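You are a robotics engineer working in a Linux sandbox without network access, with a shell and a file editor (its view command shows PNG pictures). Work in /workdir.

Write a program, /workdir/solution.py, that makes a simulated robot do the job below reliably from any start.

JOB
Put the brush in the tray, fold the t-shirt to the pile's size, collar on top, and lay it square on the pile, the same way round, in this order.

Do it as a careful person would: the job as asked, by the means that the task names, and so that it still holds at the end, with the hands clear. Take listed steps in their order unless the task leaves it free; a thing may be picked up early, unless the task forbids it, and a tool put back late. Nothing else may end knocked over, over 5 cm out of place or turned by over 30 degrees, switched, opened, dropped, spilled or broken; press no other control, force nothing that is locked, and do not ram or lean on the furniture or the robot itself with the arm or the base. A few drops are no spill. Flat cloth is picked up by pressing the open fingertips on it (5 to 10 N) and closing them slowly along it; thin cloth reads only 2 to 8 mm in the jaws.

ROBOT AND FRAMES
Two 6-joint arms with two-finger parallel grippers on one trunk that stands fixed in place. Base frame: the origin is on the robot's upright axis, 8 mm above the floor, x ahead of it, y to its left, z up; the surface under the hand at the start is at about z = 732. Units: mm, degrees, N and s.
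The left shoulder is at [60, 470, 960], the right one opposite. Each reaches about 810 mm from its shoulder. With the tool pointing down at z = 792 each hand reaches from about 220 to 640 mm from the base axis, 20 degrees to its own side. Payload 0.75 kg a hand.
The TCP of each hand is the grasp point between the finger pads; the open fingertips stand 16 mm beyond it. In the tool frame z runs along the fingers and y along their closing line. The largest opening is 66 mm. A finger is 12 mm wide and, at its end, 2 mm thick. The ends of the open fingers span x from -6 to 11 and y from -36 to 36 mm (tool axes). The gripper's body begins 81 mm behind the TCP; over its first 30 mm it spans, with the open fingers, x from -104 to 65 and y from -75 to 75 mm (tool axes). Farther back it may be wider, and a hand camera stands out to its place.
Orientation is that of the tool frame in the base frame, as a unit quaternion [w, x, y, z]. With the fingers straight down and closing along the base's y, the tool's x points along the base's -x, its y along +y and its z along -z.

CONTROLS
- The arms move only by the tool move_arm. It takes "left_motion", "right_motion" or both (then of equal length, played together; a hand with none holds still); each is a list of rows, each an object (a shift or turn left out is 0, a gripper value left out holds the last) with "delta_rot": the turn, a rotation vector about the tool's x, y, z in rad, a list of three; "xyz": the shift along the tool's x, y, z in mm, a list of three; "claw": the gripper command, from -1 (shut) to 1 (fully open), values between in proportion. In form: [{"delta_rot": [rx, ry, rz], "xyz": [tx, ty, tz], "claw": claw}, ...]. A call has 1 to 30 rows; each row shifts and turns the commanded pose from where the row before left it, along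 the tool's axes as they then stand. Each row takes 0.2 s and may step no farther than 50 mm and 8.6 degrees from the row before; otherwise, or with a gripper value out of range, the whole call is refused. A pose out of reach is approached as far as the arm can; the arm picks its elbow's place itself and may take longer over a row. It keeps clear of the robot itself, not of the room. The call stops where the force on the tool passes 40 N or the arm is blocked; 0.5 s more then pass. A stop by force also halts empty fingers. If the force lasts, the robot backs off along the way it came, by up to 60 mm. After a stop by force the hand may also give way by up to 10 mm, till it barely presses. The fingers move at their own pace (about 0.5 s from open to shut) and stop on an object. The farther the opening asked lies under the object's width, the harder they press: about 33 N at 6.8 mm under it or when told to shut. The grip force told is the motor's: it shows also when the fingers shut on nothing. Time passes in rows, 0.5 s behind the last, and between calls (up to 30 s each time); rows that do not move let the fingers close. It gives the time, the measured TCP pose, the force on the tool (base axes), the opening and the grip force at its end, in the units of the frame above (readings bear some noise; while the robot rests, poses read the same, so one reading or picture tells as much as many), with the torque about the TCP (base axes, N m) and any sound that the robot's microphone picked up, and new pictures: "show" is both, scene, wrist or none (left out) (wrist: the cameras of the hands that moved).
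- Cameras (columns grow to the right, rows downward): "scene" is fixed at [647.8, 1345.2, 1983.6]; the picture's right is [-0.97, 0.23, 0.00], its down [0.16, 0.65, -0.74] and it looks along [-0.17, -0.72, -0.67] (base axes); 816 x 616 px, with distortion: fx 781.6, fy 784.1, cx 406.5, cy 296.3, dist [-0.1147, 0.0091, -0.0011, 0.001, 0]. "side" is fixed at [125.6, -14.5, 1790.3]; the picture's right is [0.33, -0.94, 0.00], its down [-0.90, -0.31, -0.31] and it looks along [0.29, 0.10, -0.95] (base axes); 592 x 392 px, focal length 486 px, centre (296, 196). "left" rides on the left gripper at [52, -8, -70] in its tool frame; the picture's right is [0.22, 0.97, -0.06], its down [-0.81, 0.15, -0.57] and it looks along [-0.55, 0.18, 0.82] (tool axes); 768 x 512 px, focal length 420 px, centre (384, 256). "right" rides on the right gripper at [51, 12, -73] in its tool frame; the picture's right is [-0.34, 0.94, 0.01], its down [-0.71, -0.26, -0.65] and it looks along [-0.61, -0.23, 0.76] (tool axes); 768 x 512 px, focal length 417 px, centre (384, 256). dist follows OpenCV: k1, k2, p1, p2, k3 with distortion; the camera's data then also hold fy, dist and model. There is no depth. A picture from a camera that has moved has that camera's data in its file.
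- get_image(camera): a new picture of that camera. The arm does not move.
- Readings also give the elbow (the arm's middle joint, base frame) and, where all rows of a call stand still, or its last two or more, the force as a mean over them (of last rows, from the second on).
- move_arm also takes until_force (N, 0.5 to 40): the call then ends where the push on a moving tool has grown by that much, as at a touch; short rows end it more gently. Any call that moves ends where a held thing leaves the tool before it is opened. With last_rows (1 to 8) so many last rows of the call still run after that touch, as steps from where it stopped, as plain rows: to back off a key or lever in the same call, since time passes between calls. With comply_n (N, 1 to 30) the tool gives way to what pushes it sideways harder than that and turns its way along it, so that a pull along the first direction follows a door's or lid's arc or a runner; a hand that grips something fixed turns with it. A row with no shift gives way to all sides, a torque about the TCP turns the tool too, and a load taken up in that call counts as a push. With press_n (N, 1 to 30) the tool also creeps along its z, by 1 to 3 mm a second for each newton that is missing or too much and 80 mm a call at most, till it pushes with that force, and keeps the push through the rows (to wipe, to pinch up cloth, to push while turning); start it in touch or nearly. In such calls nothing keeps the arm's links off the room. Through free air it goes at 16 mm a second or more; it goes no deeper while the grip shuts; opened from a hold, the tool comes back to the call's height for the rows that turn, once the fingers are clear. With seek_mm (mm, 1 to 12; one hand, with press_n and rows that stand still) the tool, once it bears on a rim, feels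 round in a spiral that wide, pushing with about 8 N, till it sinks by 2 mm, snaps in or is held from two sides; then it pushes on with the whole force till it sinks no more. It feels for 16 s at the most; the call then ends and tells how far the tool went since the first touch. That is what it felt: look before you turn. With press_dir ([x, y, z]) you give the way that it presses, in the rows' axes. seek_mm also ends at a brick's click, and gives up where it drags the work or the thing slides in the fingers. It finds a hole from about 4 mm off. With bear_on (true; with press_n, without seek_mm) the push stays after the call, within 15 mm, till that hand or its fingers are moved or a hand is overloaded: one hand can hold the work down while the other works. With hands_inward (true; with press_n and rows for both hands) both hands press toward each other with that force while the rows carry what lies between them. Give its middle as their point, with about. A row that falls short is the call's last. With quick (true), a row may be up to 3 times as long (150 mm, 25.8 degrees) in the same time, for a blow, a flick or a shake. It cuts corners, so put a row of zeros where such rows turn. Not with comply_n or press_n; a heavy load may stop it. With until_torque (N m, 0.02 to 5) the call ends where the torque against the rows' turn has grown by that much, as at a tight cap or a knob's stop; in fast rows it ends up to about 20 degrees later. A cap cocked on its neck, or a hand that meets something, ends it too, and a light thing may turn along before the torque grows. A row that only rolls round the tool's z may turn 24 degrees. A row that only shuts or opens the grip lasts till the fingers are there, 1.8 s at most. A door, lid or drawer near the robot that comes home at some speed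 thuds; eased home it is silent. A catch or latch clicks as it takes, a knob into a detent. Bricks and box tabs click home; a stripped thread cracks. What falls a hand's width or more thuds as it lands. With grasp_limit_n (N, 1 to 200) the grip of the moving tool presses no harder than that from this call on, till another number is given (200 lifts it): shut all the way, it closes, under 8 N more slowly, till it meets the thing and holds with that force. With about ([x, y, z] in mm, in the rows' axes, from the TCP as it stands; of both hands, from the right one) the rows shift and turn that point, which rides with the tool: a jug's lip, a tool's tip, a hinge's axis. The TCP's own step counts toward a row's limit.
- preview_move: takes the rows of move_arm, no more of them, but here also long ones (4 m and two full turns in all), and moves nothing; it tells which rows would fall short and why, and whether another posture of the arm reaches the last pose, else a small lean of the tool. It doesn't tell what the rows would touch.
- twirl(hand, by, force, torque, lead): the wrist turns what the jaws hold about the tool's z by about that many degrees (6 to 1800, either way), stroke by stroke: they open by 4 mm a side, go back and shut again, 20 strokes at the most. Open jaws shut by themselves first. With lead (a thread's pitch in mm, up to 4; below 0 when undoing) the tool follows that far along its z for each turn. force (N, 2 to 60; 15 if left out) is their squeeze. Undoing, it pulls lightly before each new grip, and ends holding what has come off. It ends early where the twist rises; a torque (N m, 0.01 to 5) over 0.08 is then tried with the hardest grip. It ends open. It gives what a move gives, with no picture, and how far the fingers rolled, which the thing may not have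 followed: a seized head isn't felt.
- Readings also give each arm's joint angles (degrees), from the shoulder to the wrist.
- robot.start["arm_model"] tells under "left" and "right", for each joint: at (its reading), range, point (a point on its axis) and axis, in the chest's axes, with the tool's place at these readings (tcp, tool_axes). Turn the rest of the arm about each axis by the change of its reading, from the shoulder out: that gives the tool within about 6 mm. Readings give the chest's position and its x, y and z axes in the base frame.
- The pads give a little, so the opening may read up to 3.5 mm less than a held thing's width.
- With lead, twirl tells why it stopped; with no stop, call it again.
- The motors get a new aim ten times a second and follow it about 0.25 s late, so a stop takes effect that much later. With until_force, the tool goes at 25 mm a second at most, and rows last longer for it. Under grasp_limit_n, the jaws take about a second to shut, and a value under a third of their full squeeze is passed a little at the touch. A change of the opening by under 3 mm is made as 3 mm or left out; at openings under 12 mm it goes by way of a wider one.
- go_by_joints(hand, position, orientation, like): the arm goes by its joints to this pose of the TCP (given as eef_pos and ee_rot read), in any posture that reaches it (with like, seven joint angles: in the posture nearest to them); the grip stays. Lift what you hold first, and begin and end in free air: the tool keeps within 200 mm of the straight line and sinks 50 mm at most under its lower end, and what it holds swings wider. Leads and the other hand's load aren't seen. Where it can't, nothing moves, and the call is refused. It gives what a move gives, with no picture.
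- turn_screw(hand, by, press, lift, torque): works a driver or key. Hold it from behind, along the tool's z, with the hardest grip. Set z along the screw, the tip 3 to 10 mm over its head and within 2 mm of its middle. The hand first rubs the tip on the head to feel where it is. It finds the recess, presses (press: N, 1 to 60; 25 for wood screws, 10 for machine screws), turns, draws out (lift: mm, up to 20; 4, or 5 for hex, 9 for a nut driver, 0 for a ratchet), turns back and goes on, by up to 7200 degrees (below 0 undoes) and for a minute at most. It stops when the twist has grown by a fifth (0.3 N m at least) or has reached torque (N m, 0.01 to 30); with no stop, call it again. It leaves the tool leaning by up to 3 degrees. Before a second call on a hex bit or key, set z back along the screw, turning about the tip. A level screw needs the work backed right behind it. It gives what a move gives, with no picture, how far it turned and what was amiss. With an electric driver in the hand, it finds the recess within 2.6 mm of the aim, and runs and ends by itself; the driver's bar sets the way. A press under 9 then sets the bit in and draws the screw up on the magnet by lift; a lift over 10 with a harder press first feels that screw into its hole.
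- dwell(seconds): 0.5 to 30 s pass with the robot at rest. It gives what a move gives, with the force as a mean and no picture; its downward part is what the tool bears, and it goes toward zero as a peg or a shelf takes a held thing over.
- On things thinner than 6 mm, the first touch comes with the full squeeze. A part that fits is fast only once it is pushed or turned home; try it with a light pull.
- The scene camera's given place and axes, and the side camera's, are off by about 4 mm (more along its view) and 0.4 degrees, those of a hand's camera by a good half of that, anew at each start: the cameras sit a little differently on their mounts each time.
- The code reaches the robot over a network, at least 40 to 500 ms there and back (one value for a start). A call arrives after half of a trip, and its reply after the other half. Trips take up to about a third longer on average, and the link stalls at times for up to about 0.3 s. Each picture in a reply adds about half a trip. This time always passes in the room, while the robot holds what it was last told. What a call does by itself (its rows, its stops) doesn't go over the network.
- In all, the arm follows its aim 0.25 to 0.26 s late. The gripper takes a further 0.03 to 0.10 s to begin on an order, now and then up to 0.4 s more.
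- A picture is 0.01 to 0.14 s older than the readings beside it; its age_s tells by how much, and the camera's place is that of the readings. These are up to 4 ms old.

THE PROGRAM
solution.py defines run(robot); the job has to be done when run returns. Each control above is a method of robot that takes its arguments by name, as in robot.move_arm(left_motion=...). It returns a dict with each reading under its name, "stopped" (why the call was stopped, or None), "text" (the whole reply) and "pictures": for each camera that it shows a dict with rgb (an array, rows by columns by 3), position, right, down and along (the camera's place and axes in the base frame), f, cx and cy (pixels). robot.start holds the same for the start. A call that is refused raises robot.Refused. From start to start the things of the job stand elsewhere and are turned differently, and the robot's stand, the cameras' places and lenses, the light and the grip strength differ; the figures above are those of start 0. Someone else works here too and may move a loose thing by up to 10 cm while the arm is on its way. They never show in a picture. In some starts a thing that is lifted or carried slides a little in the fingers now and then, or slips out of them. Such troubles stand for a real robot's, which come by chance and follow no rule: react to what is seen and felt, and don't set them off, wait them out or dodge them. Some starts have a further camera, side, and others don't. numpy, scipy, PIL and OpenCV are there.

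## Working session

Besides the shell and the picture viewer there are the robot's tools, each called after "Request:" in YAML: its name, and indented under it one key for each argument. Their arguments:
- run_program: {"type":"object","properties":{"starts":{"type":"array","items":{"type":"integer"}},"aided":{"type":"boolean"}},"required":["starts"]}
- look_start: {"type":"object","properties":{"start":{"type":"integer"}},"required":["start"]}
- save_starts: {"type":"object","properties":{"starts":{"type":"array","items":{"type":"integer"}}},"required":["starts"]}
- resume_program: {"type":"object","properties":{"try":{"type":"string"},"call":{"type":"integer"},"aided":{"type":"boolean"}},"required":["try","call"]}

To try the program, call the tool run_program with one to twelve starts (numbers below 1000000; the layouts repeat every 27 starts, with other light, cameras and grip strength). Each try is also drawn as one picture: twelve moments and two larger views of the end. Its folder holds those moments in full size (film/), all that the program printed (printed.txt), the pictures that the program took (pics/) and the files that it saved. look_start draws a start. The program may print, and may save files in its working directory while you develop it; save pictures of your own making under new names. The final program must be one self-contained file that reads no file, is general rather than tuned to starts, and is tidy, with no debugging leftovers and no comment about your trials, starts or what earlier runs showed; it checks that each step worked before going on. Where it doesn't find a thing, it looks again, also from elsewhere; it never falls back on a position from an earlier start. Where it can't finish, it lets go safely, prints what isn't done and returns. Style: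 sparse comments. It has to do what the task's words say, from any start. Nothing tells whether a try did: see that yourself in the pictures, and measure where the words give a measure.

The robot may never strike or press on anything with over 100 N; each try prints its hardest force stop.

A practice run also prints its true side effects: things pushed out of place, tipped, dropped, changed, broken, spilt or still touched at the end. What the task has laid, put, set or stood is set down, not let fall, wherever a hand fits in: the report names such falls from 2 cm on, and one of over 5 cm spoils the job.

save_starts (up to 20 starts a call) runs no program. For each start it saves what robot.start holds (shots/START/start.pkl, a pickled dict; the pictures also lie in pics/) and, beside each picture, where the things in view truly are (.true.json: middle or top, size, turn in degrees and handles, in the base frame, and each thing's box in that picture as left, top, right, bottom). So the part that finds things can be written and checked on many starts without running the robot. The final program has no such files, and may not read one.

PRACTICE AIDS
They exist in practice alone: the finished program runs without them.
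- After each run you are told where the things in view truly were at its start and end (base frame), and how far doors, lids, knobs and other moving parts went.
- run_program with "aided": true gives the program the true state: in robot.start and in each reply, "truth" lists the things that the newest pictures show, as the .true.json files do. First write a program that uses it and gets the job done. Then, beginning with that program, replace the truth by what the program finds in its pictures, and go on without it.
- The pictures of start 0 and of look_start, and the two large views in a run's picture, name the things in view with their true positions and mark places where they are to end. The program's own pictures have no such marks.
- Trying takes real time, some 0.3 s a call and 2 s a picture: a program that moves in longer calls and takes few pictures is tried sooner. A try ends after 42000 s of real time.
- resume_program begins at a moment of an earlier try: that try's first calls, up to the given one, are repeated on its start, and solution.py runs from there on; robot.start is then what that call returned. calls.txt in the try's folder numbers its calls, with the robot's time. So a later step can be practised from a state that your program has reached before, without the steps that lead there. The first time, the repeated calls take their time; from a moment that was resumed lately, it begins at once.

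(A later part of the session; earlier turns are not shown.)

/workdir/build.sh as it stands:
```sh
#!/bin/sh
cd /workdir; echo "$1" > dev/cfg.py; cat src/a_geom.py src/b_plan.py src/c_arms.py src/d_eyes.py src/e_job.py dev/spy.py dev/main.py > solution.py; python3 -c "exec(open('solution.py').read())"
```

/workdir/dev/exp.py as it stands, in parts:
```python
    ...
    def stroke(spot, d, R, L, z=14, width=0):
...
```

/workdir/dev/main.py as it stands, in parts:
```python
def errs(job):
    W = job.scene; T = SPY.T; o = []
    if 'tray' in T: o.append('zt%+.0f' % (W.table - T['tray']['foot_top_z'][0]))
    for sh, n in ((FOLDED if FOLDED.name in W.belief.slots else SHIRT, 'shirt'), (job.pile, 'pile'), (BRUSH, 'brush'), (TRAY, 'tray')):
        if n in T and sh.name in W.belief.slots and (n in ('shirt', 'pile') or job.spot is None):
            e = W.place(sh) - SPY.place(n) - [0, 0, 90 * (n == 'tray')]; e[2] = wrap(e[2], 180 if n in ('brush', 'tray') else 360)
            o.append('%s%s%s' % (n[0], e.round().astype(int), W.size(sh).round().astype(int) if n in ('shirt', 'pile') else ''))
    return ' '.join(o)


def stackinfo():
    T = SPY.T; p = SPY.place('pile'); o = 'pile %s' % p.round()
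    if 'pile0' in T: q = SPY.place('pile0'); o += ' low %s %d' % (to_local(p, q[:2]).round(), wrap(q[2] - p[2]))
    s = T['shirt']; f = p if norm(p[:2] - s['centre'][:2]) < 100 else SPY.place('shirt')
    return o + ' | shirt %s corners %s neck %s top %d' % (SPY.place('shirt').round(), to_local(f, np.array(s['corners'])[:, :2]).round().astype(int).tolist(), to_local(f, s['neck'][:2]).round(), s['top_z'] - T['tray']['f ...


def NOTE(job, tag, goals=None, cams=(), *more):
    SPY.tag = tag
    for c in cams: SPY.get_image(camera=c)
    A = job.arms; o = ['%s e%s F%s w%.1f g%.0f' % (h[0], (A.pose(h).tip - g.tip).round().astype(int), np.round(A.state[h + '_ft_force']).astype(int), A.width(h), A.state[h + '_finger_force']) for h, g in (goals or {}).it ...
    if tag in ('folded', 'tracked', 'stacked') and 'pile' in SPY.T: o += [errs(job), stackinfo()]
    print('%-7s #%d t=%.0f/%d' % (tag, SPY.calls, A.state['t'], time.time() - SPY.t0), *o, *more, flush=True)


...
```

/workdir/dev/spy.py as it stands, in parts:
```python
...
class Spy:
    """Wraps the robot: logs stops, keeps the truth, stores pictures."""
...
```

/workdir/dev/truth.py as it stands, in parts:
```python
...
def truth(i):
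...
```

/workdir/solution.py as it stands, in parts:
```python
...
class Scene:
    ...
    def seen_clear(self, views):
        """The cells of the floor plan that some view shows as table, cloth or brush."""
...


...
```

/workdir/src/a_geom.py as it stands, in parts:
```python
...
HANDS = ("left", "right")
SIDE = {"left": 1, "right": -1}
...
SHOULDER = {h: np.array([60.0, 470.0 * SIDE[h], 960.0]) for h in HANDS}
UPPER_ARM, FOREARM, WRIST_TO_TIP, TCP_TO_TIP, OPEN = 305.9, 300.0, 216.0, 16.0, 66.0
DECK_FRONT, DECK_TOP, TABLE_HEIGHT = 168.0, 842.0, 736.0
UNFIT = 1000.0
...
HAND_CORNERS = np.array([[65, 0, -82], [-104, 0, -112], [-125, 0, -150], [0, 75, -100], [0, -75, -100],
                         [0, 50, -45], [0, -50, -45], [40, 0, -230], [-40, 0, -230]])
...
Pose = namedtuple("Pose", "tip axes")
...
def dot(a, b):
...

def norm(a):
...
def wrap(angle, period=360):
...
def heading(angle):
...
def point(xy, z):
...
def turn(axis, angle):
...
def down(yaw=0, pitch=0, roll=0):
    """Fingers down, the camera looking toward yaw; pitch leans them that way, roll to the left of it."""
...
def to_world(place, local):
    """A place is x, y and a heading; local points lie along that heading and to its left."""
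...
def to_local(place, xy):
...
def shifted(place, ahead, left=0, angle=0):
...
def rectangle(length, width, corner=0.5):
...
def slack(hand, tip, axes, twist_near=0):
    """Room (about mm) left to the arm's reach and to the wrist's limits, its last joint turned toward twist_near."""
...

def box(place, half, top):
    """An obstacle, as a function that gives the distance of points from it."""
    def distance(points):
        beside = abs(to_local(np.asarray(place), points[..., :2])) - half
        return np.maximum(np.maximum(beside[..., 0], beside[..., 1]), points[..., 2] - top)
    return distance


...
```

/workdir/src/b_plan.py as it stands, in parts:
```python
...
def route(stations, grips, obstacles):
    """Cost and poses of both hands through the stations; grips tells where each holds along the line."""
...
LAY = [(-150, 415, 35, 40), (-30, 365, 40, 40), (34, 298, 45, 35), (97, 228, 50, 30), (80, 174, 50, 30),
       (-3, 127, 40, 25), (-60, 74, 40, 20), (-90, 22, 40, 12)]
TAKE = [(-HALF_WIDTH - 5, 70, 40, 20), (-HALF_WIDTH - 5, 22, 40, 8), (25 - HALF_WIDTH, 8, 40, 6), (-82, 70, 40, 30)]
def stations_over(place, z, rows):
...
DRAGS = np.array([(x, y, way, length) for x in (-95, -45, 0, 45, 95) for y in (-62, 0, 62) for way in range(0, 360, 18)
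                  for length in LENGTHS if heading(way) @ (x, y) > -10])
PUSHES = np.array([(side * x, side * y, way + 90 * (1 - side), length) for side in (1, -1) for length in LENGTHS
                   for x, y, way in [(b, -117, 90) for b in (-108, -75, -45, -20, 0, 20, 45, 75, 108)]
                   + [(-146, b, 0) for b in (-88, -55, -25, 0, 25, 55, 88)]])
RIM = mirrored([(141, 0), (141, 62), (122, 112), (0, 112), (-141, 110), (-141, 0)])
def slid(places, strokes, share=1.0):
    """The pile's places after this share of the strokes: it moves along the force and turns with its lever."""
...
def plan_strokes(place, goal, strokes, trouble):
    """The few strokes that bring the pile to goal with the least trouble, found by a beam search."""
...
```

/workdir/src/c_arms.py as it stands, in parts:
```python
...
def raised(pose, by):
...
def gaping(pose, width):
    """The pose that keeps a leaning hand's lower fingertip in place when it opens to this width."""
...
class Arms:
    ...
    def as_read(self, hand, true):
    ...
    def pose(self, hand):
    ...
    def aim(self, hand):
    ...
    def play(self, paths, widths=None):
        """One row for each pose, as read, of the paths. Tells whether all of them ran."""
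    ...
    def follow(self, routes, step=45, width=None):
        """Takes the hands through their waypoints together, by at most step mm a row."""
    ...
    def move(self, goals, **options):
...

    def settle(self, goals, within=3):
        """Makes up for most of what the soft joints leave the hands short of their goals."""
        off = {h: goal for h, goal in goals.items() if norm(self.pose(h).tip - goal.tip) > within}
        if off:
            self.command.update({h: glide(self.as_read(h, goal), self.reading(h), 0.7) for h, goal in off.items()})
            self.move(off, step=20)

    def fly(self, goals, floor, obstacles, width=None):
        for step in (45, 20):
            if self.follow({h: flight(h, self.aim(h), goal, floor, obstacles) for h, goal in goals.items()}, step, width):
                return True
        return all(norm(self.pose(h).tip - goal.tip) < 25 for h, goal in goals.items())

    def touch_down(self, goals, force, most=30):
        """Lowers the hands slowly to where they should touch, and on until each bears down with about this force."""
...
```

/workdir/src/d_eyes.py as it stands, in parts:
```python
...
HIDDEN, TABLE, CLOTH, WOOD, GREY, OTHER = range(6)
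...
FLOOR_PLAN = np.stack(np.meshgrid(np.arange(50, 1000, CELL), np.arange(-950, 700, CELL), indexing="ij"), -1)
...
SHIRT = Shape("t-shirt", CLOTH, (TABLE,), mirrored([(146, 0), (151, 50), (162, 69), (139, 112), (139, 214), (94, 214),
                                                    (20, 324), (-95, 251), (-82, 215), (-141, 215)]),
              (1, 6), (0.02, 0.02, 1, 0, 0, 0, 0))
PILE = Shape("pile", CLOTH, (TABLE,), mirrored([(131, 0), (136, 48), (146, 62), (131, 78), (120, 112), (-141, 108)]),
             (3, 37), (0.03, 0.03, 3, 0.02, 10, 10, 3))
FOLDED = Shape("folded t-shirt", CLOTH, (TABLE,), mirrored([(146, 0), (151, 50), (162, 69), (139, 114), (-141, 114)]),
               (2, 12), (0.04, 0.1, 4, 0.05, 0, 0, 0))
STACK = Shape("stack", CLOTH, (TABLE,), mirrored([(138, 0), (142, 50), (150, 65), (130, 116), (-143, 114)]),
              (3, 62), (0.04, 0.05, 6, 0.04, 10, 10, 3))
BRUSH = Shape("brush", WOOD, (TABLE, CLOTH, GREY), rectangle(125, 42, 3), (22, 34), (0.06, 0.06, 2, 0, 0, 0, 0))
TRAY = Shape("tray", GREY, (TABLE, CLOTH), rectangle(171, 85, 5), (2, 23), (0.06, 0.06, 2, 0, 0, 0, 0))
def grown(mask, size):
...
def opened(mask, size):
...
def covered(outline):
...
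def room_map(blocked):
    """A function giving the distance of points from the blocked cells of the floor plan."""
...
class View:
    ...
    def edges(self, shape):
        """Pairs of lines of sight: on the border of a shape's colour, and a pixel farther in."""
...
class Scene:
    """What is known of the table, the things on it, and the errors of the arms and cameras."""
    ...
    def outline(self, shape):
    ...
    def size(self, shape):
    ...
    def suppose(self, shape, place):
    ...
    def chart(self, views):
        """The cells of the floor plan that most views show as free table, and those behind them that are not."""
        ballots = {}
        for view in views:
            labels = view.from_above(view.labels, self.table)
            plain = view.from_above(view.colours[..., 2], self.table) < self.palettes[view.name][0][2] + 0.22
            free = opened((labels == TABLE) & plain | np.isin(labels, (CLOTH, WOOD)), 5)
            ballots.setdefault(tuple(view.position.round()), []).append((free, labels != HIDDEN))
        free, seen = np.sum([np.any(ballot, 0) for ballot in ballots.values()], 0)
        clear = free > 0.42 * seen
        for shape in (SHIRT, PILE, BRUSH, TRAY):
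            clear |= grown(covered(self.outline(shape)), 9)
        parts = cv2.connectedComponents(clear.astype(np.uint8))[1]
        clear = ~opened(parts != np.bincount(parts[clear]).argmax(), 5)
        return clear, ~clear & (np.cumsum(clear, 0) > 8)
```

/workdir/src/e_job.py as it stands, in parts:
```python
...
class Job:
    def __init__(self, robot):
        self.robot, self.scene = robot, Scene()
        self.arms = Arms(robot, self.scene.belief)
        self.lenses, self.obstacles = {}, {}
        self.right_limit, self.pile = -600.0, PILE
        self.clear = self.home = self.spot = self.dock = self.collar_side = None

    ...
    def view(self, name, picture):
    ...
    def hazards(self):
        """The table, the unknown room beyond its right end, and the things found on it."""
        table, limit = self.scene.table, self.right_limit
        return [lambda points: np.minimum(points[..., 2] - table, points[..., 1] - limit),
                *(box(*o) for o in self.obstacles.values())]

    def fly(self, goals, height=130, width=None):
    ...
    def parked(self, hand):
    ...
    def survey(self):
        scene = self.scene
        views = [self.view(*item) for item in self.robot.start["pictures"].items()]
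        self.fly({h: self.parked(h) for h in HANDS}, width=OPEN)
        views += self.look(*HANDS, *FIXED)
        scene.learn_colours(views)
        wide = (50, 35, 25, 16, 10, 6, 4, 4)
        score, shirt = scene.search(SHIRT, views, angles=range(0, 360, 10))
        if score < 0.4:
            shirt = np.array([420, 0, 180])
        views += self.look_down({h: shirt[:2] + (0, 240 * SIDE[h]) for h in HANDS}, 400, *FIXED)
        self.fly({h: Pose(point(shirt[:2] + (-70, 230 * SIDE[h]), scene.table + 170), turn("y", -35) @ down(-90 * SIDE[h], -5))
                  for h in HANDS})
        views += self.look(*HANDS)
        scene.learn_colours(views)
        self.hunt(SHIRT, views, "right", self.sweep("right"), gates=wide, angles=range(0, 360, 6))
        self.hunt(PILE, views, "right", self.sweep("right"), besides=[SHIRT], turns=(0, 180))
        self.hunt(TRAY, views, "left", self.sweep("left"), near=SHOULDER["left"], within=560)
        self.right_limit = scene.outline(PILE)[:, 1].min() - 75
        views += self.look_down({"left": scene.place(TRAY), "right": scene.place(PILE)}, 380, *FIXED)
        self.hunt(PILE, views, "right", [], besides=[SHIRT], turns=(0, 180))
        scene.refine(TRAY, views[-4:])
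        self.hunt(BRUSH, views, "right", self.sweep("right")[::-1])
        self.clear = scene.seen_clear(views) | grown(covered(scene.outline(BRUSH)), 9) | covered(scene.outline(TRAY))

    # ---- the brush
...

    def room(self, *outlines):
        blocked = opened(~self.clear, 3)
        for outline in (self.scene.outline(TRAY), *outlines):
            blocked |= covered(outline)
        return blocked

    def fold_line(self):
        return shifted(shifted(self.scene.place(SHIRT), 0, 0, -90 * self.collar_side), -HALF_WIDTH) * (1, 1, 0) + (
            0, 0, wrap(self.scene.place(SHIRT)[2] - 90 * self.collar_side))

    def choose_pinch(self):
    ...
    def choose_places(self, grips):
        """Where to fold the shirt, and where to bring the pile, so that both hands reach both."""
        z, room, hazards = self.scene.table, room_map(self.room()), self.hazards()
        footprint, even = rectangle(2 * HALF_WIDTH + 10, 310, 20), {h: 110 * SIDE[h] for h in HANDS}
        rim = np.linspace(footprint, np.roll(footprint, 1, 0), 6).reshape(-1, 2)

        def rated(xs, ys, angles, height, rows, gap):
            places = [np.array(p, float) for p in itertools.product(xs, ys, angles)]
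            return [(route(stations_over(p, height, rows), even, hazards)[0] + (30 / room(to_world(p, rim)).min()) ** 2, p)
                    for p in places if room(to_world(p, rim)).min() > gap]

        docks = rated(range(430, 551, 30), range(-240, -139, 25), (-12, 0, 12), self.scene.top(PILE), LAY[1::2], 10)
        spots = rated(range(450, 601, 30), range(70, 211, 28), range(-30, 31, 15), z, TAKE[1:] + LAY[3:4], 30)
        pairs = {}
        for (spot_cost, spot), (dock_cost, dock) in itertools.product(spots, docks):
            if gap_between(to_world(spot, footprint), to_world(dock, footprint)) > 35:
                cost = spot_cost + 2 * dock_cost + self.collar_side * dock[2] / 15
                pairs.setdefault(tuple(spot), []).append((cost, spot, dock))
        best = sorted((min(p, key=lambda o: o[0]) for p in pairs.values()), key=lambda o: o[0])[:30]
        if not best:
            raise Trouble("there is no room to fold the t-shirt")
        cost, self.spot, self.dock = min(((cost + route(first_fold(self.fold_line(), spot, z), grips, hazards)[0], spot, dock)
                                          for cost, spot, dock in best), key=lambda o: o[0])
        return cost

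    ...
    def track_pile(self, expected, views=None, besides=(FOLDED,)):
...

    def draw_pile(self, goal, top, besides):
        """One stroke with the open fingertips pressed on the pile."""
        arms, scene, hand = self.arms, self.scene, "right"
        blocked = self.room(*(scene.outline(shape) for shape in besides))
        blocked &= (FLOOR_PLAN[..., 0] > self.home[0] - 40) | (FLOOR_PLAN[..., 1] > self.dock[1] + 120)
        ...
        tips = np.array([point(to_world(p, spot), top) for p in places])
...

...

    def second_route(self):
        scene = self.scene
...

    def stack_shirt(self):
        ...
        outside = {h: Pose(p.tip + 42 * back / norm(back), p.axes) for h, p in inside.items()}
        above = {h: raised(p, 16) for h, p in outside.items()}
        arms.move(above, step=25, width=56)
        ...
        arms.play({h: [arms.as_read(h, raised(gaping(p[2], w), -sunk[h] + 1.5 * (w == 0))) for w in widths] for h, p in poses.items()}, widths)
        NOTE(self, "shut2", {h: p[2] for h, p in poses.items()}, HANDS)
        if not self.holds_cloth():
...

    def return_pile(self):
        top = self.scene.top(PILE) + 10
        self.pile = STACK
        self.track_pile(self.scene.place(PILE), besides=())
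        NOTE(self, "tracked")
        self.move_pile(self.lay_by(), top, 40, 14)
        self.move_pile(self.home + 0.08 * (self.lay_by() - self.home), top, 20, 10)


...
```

View /tmp/a.png

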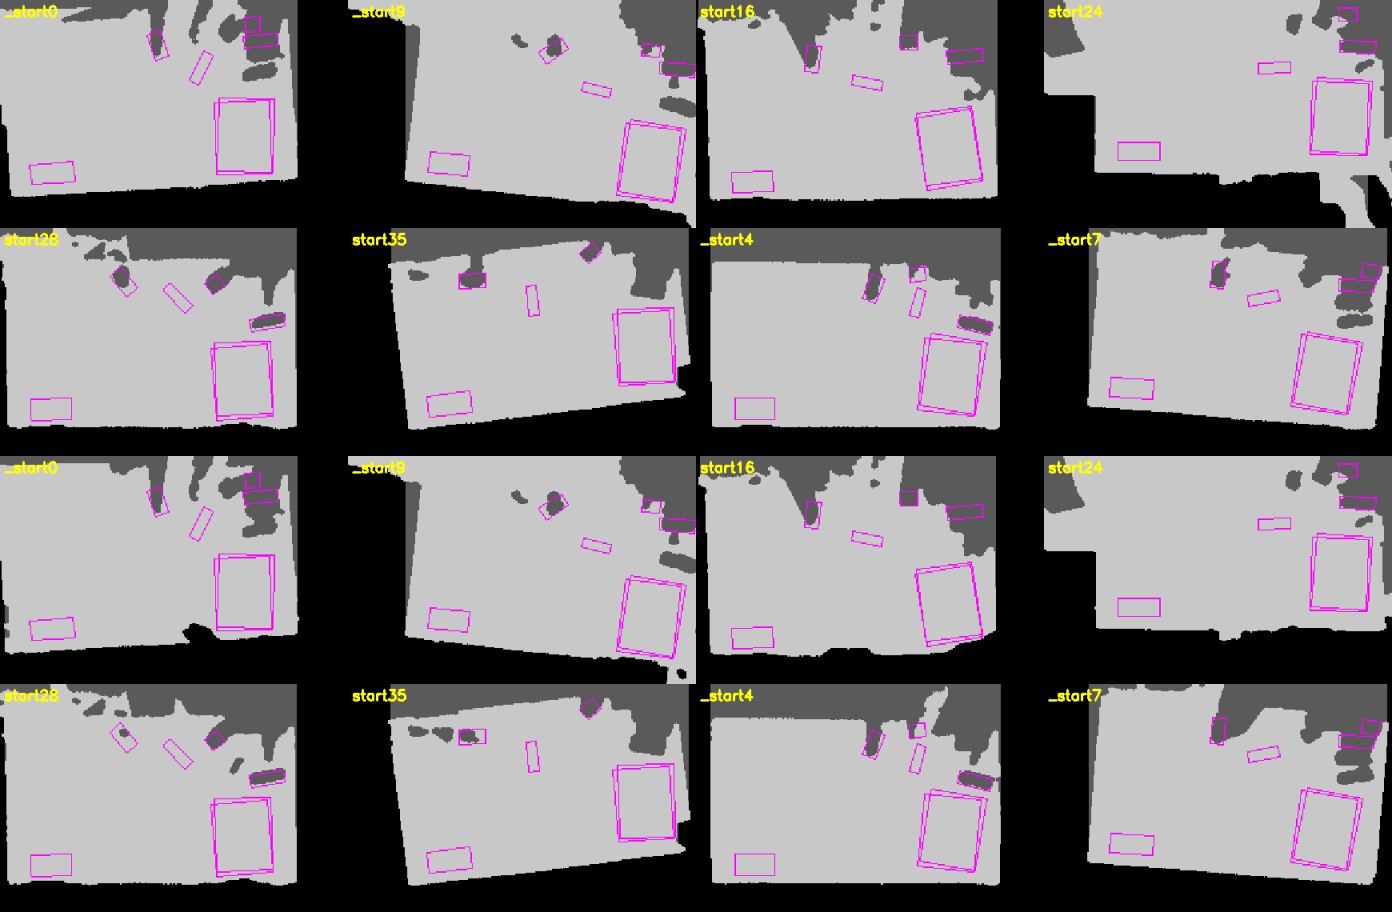

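```bash
cd /workdir && python3 - <<'E'
p='src/d_eyes.py'; s=open(p).read()
s=s.replace('''            free = opened((labels == TABLE) & plain | np.isin(labels, (CLOTH, WOOD)), 5)
            ballots.setdefault(tuple(view.position.round()), []).append((free, labels != HIDDEN))
''','''            ballot = opened((labels == TABLE) & plain, 5), np.isin(labels, (TABLE, GREY, OTHER))
            ballots.setdefault(tuple(view.position.round()), []).append(ballot)
''')
open(p,'w').write(s)

p='src/a_geom.py'; s=open(p).read()
a=s.index("def box(")
s=s[:a]+'''def cramp(room, refusal=UNFIT):
    """A cost that is nothing with room to spare and rises steeply as it runs out."""
    return (np.maximum(35 - room, 0) / 20) ** 2 + (room < 5) * refusal


def box(place, half, top):
    """An obstacle, as a function that gives the cost of points near it."""
    def cost(points):
        beside = abs(to_local(place, points[..., :2])) - half
        return cramp(2 * np.maximum(np.maximum(beside[..., 0], beside[..., 1]), points[..., 2] - top))
    return cost


def deck(points):
    return cramp(2 * np.maximum(points[..., 0] - DECK_FRONT, points[..., 2] - DECK_TOP))


def strain(hand, tip, axes, obstacles, twist_near=0):
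    """The cost of a pose, by its nearness to the arm's limits and to obstacles."""
    corners = tip[..., None, :] + HAND_CORNERS @ np.swapaxes(axes, -1, -2)
    return np.max([cramp(slack(hand, tip, axes, twist_near))] + [cost(corners).max(-1) for cost in (deck, *obstacles)], 0)
'''
open(p,'w').write(s)

p='src/e_job.py'; s=open(p).read()
s=s.replace('''        table, limit = self.scene.table, self.right_limit
        return [lambda points: np.minimum(points[..., 2] - table, points[..., 1] - limit),
                *(box(*o) for o in self.obstacles.values())]
''','''        table, off_clutter = self.scene.table, room_map(self.clutter)

        def surroundings(points):
            height = points[..., 2] - table
            return (cramp(2 * np.minimum(height, points[..., 1] - self.right_limit))
                    + 4 * cramp(np.maximum(off_clutter(points[..., :2]) - 15, height - 220), 0))
        return [surroundings, *(box(*o) for o in self.obstacles.values())]
''')
s=s.replace("        self.clear = self.home =","        self.clutter = np.zeros(FLOOR_PLAN.shape[:2], bool)\n        self.clear = self.home =")
s=s.replace("        self.clear = scene.seen_clear(views) | grown(covered(scene.outline(BRUSH)), 9) | covered(scene.outline(TRAY))\n","        self.clear, self.clutter = scene.chart(views)\n")
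a=s.index("    def room(self"); b=s.index("    def fold_line")
s=s[:a]+'''    def room(self, *shapes):
        """Distances from the clutter and these things, and from the table's edges."""
        blocked = np.any([self.clutter] + [covered(self.scene.outline(shape)) for shape in (TRAY, *shapes)], 0)
        return room_map(blocked), room_map(~self.clear)

'''+s[b:]
s=s.replace("z, room, hazards = self.scene.table, room_map(self.room()), self.hazards()","z, (room, inset), hazards = self.scene.table, self.room(), self.hazards()")
a=s.index("        def rated("); b=s.index("        pairs = {}")
s=s[:a]+'''        def rated(xs, ys, angles, height, rows, least_inset):
            places = [np.array(p, float) for p in itertools.product(xs, ys, angles)]
            return [(route(stations_over(p, height, rows), even, hazards)[0] + (30 / room(to_world(p, rim)).min()) ** 2, p)
                    for p in places if room(to_world(p, rim)).min() > 20 and inset(p[:2]) > least_inset]

        docks = rated(range(400, 521, 20), range(-240, -139, 25), (-12, 0, 12), self.scene.top(PILE), LAY[1::2], 90)
        spots = rated(range(450, 601, 30), range(70, 211, 28), range(-30, 31, 15), z, TAKE[1:] + LAY[3:4], 140)
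'''+s[b:]
s=s.replace("cost = spot_cost + 2 * dock_cost + self.collar_side * dock[2] / 15","cost = spot_cost + 2 * dock_cost + self.collar_side * dock[2] / 15 + max(0, dock[0] + 40 - home[0]) / 20")
s=s.replace("        pairs = {}\n","        pairs, home = {}, self.scene.place(PILE)\n")
a=s.index("    def draw_pile("); b=s.index("    def second_route")
s=s[:a]+'''    def stroke_trouble(self, besides):
        """Rates strokes by the room that they leave round the pile and the right wrist."""
        (room, inset), trail = self.room(*besides), 110 * (self.pile is STACK)

        def trouble(places, strokes):
            cost = 0
            for share in (0, 0.5, 1):
                at = slid(places, strokes, share)
                force, rim = heading(at[:, 2] + strokes[:, 2]), to_world(at[:, None], RIM)
                wrist = to_world(at, strokes[:, :2]) - trail * force
                d = wrist - SHOULDER["right"][:2]
                reach = np.hypot(dot(d, force), np.maximum(abs(dot(d, force[:, ::-1] * (1, -1))) - 60, 0))
                lacks = [reach - 570, 150 - norm(d), 150 - wrist[:, 0], self.right_limit + 70 - wrist[:, 1],
                         (45 - room(wrist)) * 0.6]
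                if share:
                    lacks += [1.5 * (25 - room(rim).min(1)), 80 - inset(at[:, :2]), DECK_FRONT + 25 - rim[..., 0].min(1)]
                cost += (np.maximum(lacks, 0) ** 2).sum(0) / 100
            return cost
        return trouble

    def stroke_path(self, places, spot, z, angles, dislike):
        """The right hand's poses on a spot of the moving pile, at the easiest of these angles to it."""
        tips = np.array([point(xy, z) for xy in to_world(places, spot)])
        axes = turn("z", places[:, 2:]) @ np.array([down(*a) for a in angles])[:, None]
        costs = strain("right", np.broadcast_to(tips, axes.shape[:-1]), axes, self.hazards()).max(1) + dislike
        NOTE(self, "lean", None, (), angles[costs.argmin()], costs.min().round(1))
        return [Pose(*p) for p in zip(tips, axes[costs.argmin()])]

    def drag(self, stroke, places):
        arms, top = self.arms, self.scene.top(PILE)
        angles = np.array(list(itertools.product(range(0, 360, 30), (-15, 0, 15))))
        dislike = (wrap(angles[:, 0] + places[:, 2].mean() - 80) / 60) ** 2 + abs(angles[:, 1]) / 15
        path = self.stroke_path(places, stroke[:2], top, angles, dislike)
        self.fly({"right": raised(path[0], 22)}, 110, OPEN)
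        arms.settle({"right": raised(path[0], 22)}, 5)
        sunk = arms.touch_down({"right": path[0]}, 10, most=25)["right"]
        if arms.follow({"right": [raised(p, -sunk) for p in path[1:]]}, 16):
            arms.settle({"right": raised(path[-1], -sunk)}, 6, along=(1, 1, 0))
        NOTE(self, "drawn", {"right": path[-1]})
        arms.move({"right": raised(arms.pose("right"), 50)}, step=25)

    def nudge(self, stroke, places):
        arms = self.arms
        lean, flip, roll = np.array(list(itertools.product(range(10, 41, 5), (1, -1), range(-30, 31, 10)))).T
        angles = np.column_stack([stroke[2] + 90 * (1 - flip), flip * lean, roll])
        places = np.vstack([shifted(places[0], *(-28 * heading(stroke[2]))), places])
        path = self.stroke_path(places, stroke[:2], self.scene.table + 9, angles, ((lean - 35) / 11) ** 2 + (roll / 20) ** 2)
        self.fly({"right": raised(path[0], 30)}, 140, 8)
        arms.move({"right": raised(path[0], 3)}, step=10)
        arms.settle({"right": path[0]})
        for part in np.array_split(np.arange(1, len(path)), 1 + stroke[3] // 70):
            if not arms.follow({"right": [path[i] for i in part]}, 12):
                break
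            arms.settle({"right": path[part[-1]]}, 6)
            NOTE(self, "pushed", {"right": path[part[-1]]})
        end = arms.pose("right")
        end = Pose(end.tip + point(-22 * heading(places[-1, 2] + stroke[2]), 8), end.axes)
        arms.follow({"right": [end, raised(end, 100)]}, 25)

    def move_pile(self, goal, within, angle, besides=()):
        strokes, act = (PUSHES, self.nudge) if self.pile is STACK else (DRAGS, self.drag)
        for _ in range(9):
            place = self.scene.place(self.pile)
            if norm(place[:2] - goal[:2]) < within and abs(wrap(place[2] - goal[2])) < angle:
                return True
            plan = plan_strokes(place, goal, strokes, self.stroke_trouble(besides))
            places = slid(place, plan[0], np.linspace(0, 1, 12))
            NOTE(self, "stroke", None, (), plan.astype(int).tolist(), "to", places[-1].round())
            act(plan[0], places)
            self.track_pile(places[-1], besides=besides)
            NOTE(self, "tracked")
        return False

    def fetch_pile(self):
        self.fly({"left": self.parked("left")})
        self.move_pile(self.dock + (0, 0, 90 * self.collar_side), 18, 9, [FOLDED])

'''+s[b:]
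a=s.index("        above = {h: raised(p, 16) for h, p in outside"); b=s.index('        NOTE(self, "shut2"')
s=s[:a]+'''        arms.move({h: raised(p, 16) for h, p in outside.items()}, step=25, width=56)
        arms.move({h: raised(p, 2) for h, p in outside.items()}, step=7)
        arms.settle(outside, 2.5)
        NOTE(self, "out2", outside)
        arms.move(inside, step=9)
        NOTE(self, "in2", inside, HANDS)
        widths = [44, 32, 20, 8, 0]
        arms.play({h: [arms.as_read(h, raised(gaping(p[2], w), 1.5 * (w == 0))) for w in widths] for h, p in poses.items()}, widths)
'''+s[b:]
a=s.index("    def return_pile("); b=s.index("STEPS =")
s=s[:a]+'''    def return_pile(self):
        self.pile = STACK
        self.track_pile(self.scene.place(PILE), besides=())
        NOTE(self, "tracked")
        self.move_pile(shifted(self.home, -4), 18, 8)


'''+s[b:]
open(p,'w').write(s)

p='src/c_arms.py'; s=open(p).read()
a=s.index("    def settle("); b=s.index("    def fly(")
s=s[:a]+'''    def settle(self, goals, within=3, along=(1, 1, 1)):
        """Makes up for most of what the soft joints leave the hands short of their goals."""
        short = {h: (goal.tip - self.pose(h).tip) * along for h, goal in goals.items()}
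        aims = {h: Pose(self.aim(h).tip + 0.7 * d.clip(-25, 25), goals[h].axes) for h, d in short.items() if norm(d) > within}
        if aims:
            self.move(aims, step=20)

'''+s[b:]
open(p,'w').write(s)
E
cat > dev/offline.py <<'E'
# plans all layouts from the truth, without the robot
import sys,time; sys.path.insert(0,'/workdir/dev'); from truth import truth
exec(''.join(open('/workdir/src/%s.py'%n).read() for n in 'a_geom b_plan c_arms d_eyes e_job'.split())+open('/workdir/dev/spy.py').read())
LEAN=[]
def NOTE(job,tag,g=None,c=(),*m):
    if tag=='lean': LEAN.append('%d/%.0f'%(abs(m[0][1]),m[1]))
def make(i):
    T=truth(i); S=Spy.__new__(Spy); S.T=T; T['pile']=T['piles'][-1]
    J=Job.__new__(Job); J.scene=W=Scene(); J.obstacles={}; J.pile=PILE; B=W.belief
    B.mean[B.slots['table']]=T['tray']['foot_top_z'][0]
    W.suppose(SHIRT,S.place('shirt')); W.suppose(PILE,S.place('pile')); W.suppose(TRAY,S.place('tray')+[0,0,90]); W.suppose(BRUSH,S.place('brush'))
    J.obstacles['tray']=W.place(TRAY),W.size(TRAY)/2,W.table+45
    J.right_limit=W.outline(PILE)[:,1].min()-75; home=W.place(PILE); sh=W.place(SHIRT); L=to_local(sh,FLOOR_PLAN)
    clear=(L[...,0]<178)&(L[...,0]>-480)&(L[...,1]<680)&(L[...,1]>-500)
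    clear&=~covered(to_world(shifted(home,146+25+100,-45),rectangle(200,170)))&~covered(to_world(shifted(sh,-350,100),rectangle(100,300)))
    J.clear,J.clutter=clear,~clear&(np.cumsum(clear,0)>8); J.home=home
    return J
if __name__=='__main__':
  for i in map(int,sys.argv[1:]):
    J=make(i); W=J.scene; t=time.time(); grips=J.choose_pinch(); c=J.choose_places(grips); t1=time.time()
    W.suppose(FOLDED,J.spot+(0,0,90*J.collar_side)); goal=J.dock+(0,0,90*J.collar_side); o=[]
    for pile,a,b,tab,bes in ((PILE,J.home,goal,DRAGS,[FOLDED]),(STACK,goal,shifted(J.home,-4),PUSHES,[])):
        J.pile=pile; tr=J.stroke_trouble(bes); plan=plan_strokes(a,b,tab,tr); p=a; cs=[]; LEAN.clear()
        for s in plan:
            cs.append(round(tr(p[None],s[None])[0]))
            if pile is STACK:
                lean,flip,roll=np.array(list(itertools.product(range(10,41,5),(1,-1),range(-30,31,10)))).T
                ps=slid(p,s,np.linspace(0,1,12)); ps=np.vstack([shifted(p,*(-28*heading(s[2]))),ps])
                J.stroke_path(ps,s[:2],W.table+9,np.column_stack([s[2]+90*(1-flip),flip*lean,roll]),((lean-35)/11)**2+(roll/20)**2)
            p=slid(p,s)
        o.append('%s e%d/%d %s'%(cs,norm((p-b)[:2]),wrap(p[2]-b[2]),' '.join(LEAN)))
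    W.suppose(PILE,goal); c2=J.second_route()[0]
    print(i,J.home.round().astype(int),list(grips.values()),J.spot.astype(int),J.dock.astype(int),'%.0f %.0f'%(c,c2),*o,'t%.0f+%.0f'%(t1-t,time.time()-t1),flush=True)
E
cd dev; (OMP_NUM_THREADS=1 python3 offline.py $(seq 0 13) > /tmp/o1 2>&1 &  OMP_NUM_THREADS=1 python3 offline.py $(seq 14 26) > /tmp/o2 2>&1; wait); cat /tmp/o1 /tmp/o2
```

```text
0 [ 423 -415    2] [112, -95] [450 126  15] [ 400 -240    0] 22 10 [0, 0] e1/0  [2, 0, 0] e8/-4 10/7 10/7 35/0 t5+0
1 [ 356 -409    5] [112, -95] [450 182  15] [ 400 -190    0] 26 8 [0, 0] e7/0  [3, 16] e17/29 20/2 30/26 t3+0
2 [ 454 -426    2] [112, -112] [450 126  15] [ 400 -240    0] 31 12 [0, 0] e5/0  [0, 0, 0, 0, 0] e10/8 30/2 30/2 35/0 25/1 35/0 t5+0
3 [ 410 -462   12] [112, -112] [450 126  15] [ 400 -240    0] 19 11 [0, 0] e2/1  [0, 0, 0] e4/0 25/2 30/2 35/0 t5+0
Traceback (most recent call last):
  File "/workdir/dev/offline.py", line 20, in <module>
    J=make(i); W=J.scene; t=time.time(); grips=J.choose_pinch(); c=J.choose_places(grips); t1=time.time()
  File "/workdir/dev/offline.py", line 8, in make
    T=truth(i); S=Spy.__new__(Spy); S.T=T; T['pile']=T['piles'][-1]
                                                     ~~~~~~~~~~^^^^
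IndexError: list index out of range
14 [ 409 -459    0] [112, -95] [450 126  15] [ 400 -240    0] 24 11 [0, 0] e1/0  [1, 0, 0] e6/0 15/4 10/8 35/0 t5+0
Traceback (most recent call last):
  File "/workdir/dev/offline.py", line 20, in <module>
    J=make(i); W=J.scene; t=time.time(); grips=J.choose_pinch(); c=J.choose_places(grips); t1=time.time()
  File "/workdir/dev/offline.py", line 8, in make
    T=truth(i); S=Spy.__new__(Spy); S.T=T; T['pile']=T['piles'][-1]
                                                     ~~~~~~~~~~^^^^
IndexError: list index out of range
```

```bash
cd /workdir && python3 - <<'E'
p='dev/offline.py'; s=open(p).read()
s=s.replace("T['pile']=T['piles'][-1]","q=shifted(S.place('shirt'),20,490,180); T['pile']=T['piles'][-1] if T['piles'] else dict(centre=q,yaw=q[2]-90)")
open(p,'w').write(s)
p='src/e_job.py'; s=open(p).read()
s=s.replace("docks = rated(range(400, 521, 20)","docks = rated(range(340, 501, 20)")
open(p,'w').write(s)
E
cd dev; cat > all.sh <<'E'
cd /workdir/dev; (OMP_NUM_THREADS=1 python3 offline.py $(seq 0 13) > /tmp/o1 2>&1 &  OMP_NUM_THREADS=1 python3 offline.py $(seq 14 26) > /tmp/o2 2>&1; wait); cat /tmp/o1 /tmp/o2 | sed 's/  */ /g; s/\[ /[/g; s/, /,/g'
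E
sh all.sh; python3 - <<'E'
__name__='x'; exec(open('offline.py').read())
J=make(1); even={h:110*SIDE[h] for h in HANDS}
for th in (-24,-12,0):
  print(th,[[int(route(stations_over(np.array([x,y,th*1.]),J.scene.top(PILE),LAY),even,J.hazards())[0]) for y in (-265,-240,-215,-190,-165)] for x in (340,360,380,400,430)])
E
```

```text
0 [423 -415 2] [112,-95] [450 126 15] [400 -240 0] 22 10 [0,0] e1/0 [2,0,0] e8/-4 10/7 10/7 35/0 t5+0
1 [356 -409 5] [112,-95] [450 126 15] [360 -240 -12] 19 9 [0,0] e7/2 [0,0,0,1] e48/46 25/1 30/2 25/5 25/2 t4+1
2 [454 -426 2] [112,-112] [450 126 15] [400 -240 0] 31 12 [0,0] e5/0 [0,0,0,0,0] e10/8 30/2 30/2 35/0 25/1 35/0 t6+1
3 [410 -462 12] [112,-112] [450 126 15] [400 -240 0] 19 11 [0,0] e2/1 [0,0,0] e4/0 25/2 30/2 35/0 t5+0
4 [353 -468 0] [112,-112] [450 126 15] [360 -240 -12] 19 10 [0,0] e6/1 [0,0,0,8] e43/30 25/2 30/0 10/6 30/23 t5+0
5 [405 -515 -6] [-112,95] [570 98 -15] [400 -240 0] 25 19 [0,0] e0/0 [0,0,0] e6/0 30/1 20/2 35/0 t5+0
6 [441 -424 -3] [112,-112] [450 126 15] [400 -240 0] 20 12 [0,0] e1/0 [1,0,0] e4/0 15/5 20/3 35/0 t5+0
7 [386 -569 -9] [-112,62] [570 98 -15] [400 -240 0] 29 21 [0,0] e9/1 [0,1] e0/0 30/1 20/3 t5+0
8 [472 -626 7] [-112,95] [570 98 -15] [400 -240 0] 32 19 [0,0,0] e2/-1 [0,0,0] e6/1 25/1 30/1 35/0 t6+0
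9 [320 -656 -7] [-112,95] [570 98 -15] [400 -240 0] 1050 25 [0,0,0,0] e5/4 [0,0,0,4] e23/3 30/1 20/2 25/1 35/0 t4+1
10 [381 -445 1] [112,-95] [450 126 15] [360 -240 -12] 18 10 [0,0] e6/1 [0,0,0,0] e6/-1 10/8 20/3 30/1 35/0 t5+1
11 [477 -421 -7] [112,-112] [450 126 15] [400 -240 0] 31 11 [0,0] e6/1 [0,0,0,0] e6/0 15/5 25/2 25/2 30/1 t5+1
12 [410 -492 2] [112,-95] [540 98 0] [360 -240 -12] 32 11 [0,0] e1/1 [0,0,0,0] e4/-1 30/1 10/7 35/0 35/0 t6+1
13 [434 -466 0] [112,-95] [510 126 15] [400 -240 0] 30 12 [0,0] e4/-2 [0,0,0] e5/0 15/5 20/3 35/0 t5+1
14 [409 -459 0] [112,-95] [450 126 15] [400 -240 0] 24 11 [0,0] e1/0 [1,0,0] e6/0 15/4 10/8 35/0 t6+0
15 [432 -455 -1] [112,-95] [480 126 15] [400 -240 0] 25 12 [0,0] e10/0 [0,0,0] e5/1 15/5 20/3 35/0 t6+1
16 [375 -456 10] [112,-112] [450 126 15] [360 -240 -12] 20 10 [0,0] e9/0 [0,0,0,0,1] e19/-7 25/1 25/1 15/7 15/7 35/0 t5+1
17 [445 -421 2] [112,-95] [450 126 15] [400 -240 0] 23 11 [0,0] e4/0 [0,1,0] e12/1 15/4 10/7 35/0 t6+1
18 [420 -488 -2] [112,-112] [570 70 -15] [360 -240 -12] 30 15 [0,0] e4/2 [0,0,0,0] e1/0 35/0 10/7 35/0 35/0 t6+1
19 [325 -529 1] [-112,95] [570 98 -15] [400 -240 0] 25 19 [0,0,0,0] e10/-2 [0,0,0,1,2] e15/1 20/4 20/3 30/2 20/2 35/0 t6+1
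20 [385 -430 -2] [112,-112] [480 126 15] [360 -240 -12] 24 10 [0,0] e2/1 [0,0,0,0] e2/0 10/6 20/2 25/2 35/0 t6+1
21 [443 -445 -2] [112,-112] [450 126 15] [400 -240 0] 21 12 [0,0] e3/2 [0,0,0] e5/-2 15/5 20/3 35/0 t6+1
22 [392 -477 -7] [112,-112] [570 70 -15] [360 -240 -12] 34 16 [0,0] e6/-4 [0,0,0,0] e5/1 10/1009 35/1 30/1 35/0 t5+1
23 [410 -537 1] [-112,112] [510 126 0] [400 -240 0] 19 16 [0,0] e10/0 [0,0] e2/0 30/1 20/2 t6+1
24 [503 -631 -2] [-112,95] [570 126 -15] [420 -215 0] 1049 18 [0,0,0] e0/1 [0,0,0,0] e1/1 20/2 25/2 35/0 35/0 t3+1
25 [457 -430 3] [112,-95] [450 126 15] [400 -240 0] 23 12 [0,0] e5/0 [0,0,0] e4/-1 20/4 10/6 35/0 t6+1
26 [401 -445 8] [112,-95] [480 126 15] [400 -240 0] 23 12 [0,0] e1/-2 [0,0,0] e20/3 25/2 35/2 35/0 t6+1
-24 [[17, 13, 12, 11, 11], [12, 8, 7, 5, 4], [1012, 7, 5, 3, 2], [1017, 9, 6, 4, 3], [2023, 1015, 8, 5, 3]]
-12 [[11, 9, 9, 8, 8], [6, 4, 3, 2, 2], [6, 4, 4, 3, 2], [8, 5, 4, 3, 2], [12, 7, 5, 3, 1]]
0 [[12, 8, 6, 5, 4], [8, 6, 6, 5, 4], [6, 4, 4, 3, 3], [5, 3, 2, 2, 1], [6, 4, 3, 2, 2]]
```

```bash
cd /workdir && cat > dev/exp.py <<'E'
def EXP(job):
    job.pile = STACK; job.track_pile(job.scene.place(PILE), besides=()); NOTE(job, 'tracked')
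    for s in [(-146, 80, 30, 80), (108, 117, -90, 50), (100, 117, -125, 60), (146, 0, 180, 30), (0, 117, -90, 120)]:
        s = np.array(s); SPY.get_image(camera='side'); p0 = SPY.place('pile'); ps = slid(p0, s, np.linspace(0, 1, 12))
        job.nudge(s, ps); job.track_pile(ps[-1], besides=()); NOTE(job, 'tracked', None, (), 'want', ps[-1], job.scene.belief['stack'][3:])
E
python3 - <<'E'
p='/workdir/dev/main.py'; s=open(p).read()
s=s.replace("if n in T and sh.name in W.belief.slots and (n in ('shirt', 'pile') or job.spot is None):","if n in T and sh.name in W.belief.slots and (n == 'pile' or n == 'shirt' and SPY.tag == 'folded' or job.spot is None):")
s=s.replace("""    return o + ' | shirt""","""    if SPY.tag == 'tracked' and f is not p: return o
    return o + ' | shirt""")
s=s.replace("*o, *more, flush=True)","*[' '.join(str(x).split()).replace('[ ', '[').replace(', ', ',').replace('. ', ' ').replace('.]', ']') for x in (*o, *more)], flush=True)")
open(p,'w').write(s)
E
./build.sh "dict(resume=('017_start0','stack_shirt'),exp=1)"
```

```text
(no output)
```

Request:
resume_program:
  try: "017_start0"
  call: 212
  aided: true

```text
start 0: the program ran to its end; ended at 360 s after 62 calls; force stops 0; side effects: none; picture: runs/021_start0/film.png
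truly, at the start (base frame, mm): brush middle [715.0, -241.0, 752.0], turned -118.0 degrees; tray top [277.0, 380.0, 736.0], turned -86.0 degrees; blue work t-shirt middle [431.0, 59.0, 737.0], its own corners (two of the hem, then the upper outer ends) [[301.0, -164.0, 734.0], [274.0, 263.0, 735.0], [377.0, 375.0, 735.0], [417.0, -262.0, 735.0]], the middle of its top edge [283.0, 49.0, 741.0], 59% lying open; tray middle [277.0, 380.0, 743.0], turned -86.0 degrees; folded blue work t-shirt middle [423.0, -415.0, 764.0], turned -88.0 degrees; folded blue work t-shirt middle [435.0, -427.0, 743.0], turned -91.0 degrees
truly, at the end (base frame, mm): brush middle [279.0, 378.0, 756.0], turned -176.0 degrees; tray top [277.0, 380.0, 736.0], turned -86.0 degrees; blue work t-shirt middle [412.0, -372.0, 786.0], its own corners (two of the hem, then the upper outer ends) [[554.0, -347.0, 773.0], [543.0, -417.0, 776.0], [452.0, -333.0, 776.0], [440.0, -446.0, 789.0]], the middle of its top edge [559.0, -368.0, 780.0], 27% lying open; folded blue work t-shirt middle [411.0, -372.0, 764.0], turned -95.0 degrees; folded blue work t-shirt middle [420.0, -382.0, 743.0], turned -92.0 degrees; tray middle [277.0, 380.0, 743.0], turned -86.0 degrees; glasses case middle [687.0, -477.0, 751.0], turned -80.0 degrees
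red in multiply
  room = CELL * cv2.distanceTransform((~blocked).astype(np.uint8), cv2.DIST_L2, 5)
tracked #216 t=276/3 zt+2 p[-2 2 1][290 235] pile [431 -244 82] low [13 -10] -2 | shirt [431 -244 82] corners [[133,119],[-141,100],[-129,-100],[138,-118]] neck [144 16] top 83
lean    #217 t=276/3 [210 -35 -10] 0.4
pushed  #221 t=289/34 r e[-2 -4 -3] F[4 -1 -5] w8.6 g0
pushed  #223 t=292/63 r e[-3 -3 -3] F[-4 -4 -1] w8.3 g0
   ! 224 pushed ["right hand out of reach, approached as far as the arm can: row 2 (row 2: the arm would meet the robot's body; short by 6.0 mm and 0.0 degrees)"]
tracked #228 t=296/73 zt+2 p[0 0 -1][292 236] pile [448 -167 36] low [3 -13] 1 | shirt [446 -167 35] corners [[135,117],[-141,104],[-132,-97],[134,-121]] neck [144 14] top 83 want [434.6 -166.5 32.7] [1 1 2.3 0 -2.1 -11.7 -1.8]
lean    #229 t=296/73 [-90 20 30] 4.8
pushed  #234 t=307/108 r e[-5 2 -2] F[-13 -11 4] w7.2 g0
tracked #239 t=312/127 zt+2 p[1 0 0][292 237] pile [471 -217 15] low [7 -7] 3 | shirt [470 -216 15] corners [[133,119],[-141,102],[-131,-98],[135,-119]] neck [144 16] top 83 want [468.4 -212.3 12.6] [1 1 1.7 0 -2.6 -12.5 -1.5]
lean    #240 t=312/128 [-125 10 30] 1019.4
   ! 243 lean ['right hand out of reach, approached as far as the arm can: row 1 (row 1: joint 2 at its end (1 is at the shoulder); short by 5.0 mm and 0.0 degrees)']
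pushed  #245 t=322/164 r e[-2 -4 -7] F[10 12 -5] w7.9 g0
tracked #250 t=326/182 zt+2 p[2 0 0][293 237] pile [465 -266 4] low [10 -3] 3 | shirt [464 -265 3] corners [[133,118],[-141,103],[-131,-97],[134,-121]] neck [144 15] top 83 want [448.6 -272.7 11.2] [1 1 1.2 0 -2.9 -12.9 -1.3]
lean    #251 t=326/182 [360 -10 30] 1019.9
   ! 254 lean ['right hand out of reach, approached as far as the arm can: row 1 (row 1: joint 2 at its end (1 is at the shoulder); short by 6.0 mm and 0.0 degrees)']
pushed  #256 t=338/237 r e[-3 -6 -8] F[3 -1 -3] w7.9 g1
tracked #261 t=341/260 zt+2 p[3 1 1][293 237] pile [414 -256 -5] low [11 -11] 3 | shirt [415 -255 -5] corners [[-140,102],[-128,-99],[138,-119],[133,120]] neck [148 17] top 85 want [435.1 -268.1 4 ] [1 1 1.2 0 -3.2 -12.5 -1.4]
lean    #262 t=341/261 [-90 25 10] 1.2
pushed  #267 t=352/302 r e[0 -4 -6] F[5 7 -5] w7.9 g0
pushed  #269 t=355/345 r e[-2 -2 -5] F[3 5 -6] w7.9 g0
tracked #274 t=359/365 zt+2 p[2 0 0][293 237] pile [411 -372 -5] low [10 -9] 3 | shirt [411 -371 -5] corners [[-141,102],[-129,-99],[137,-120],[132,120]] neck [147 17] top 84 want [403.5 -375.5 -5 ] [1 1 1.1 0 -3.5 -12.6 -1.3]
```

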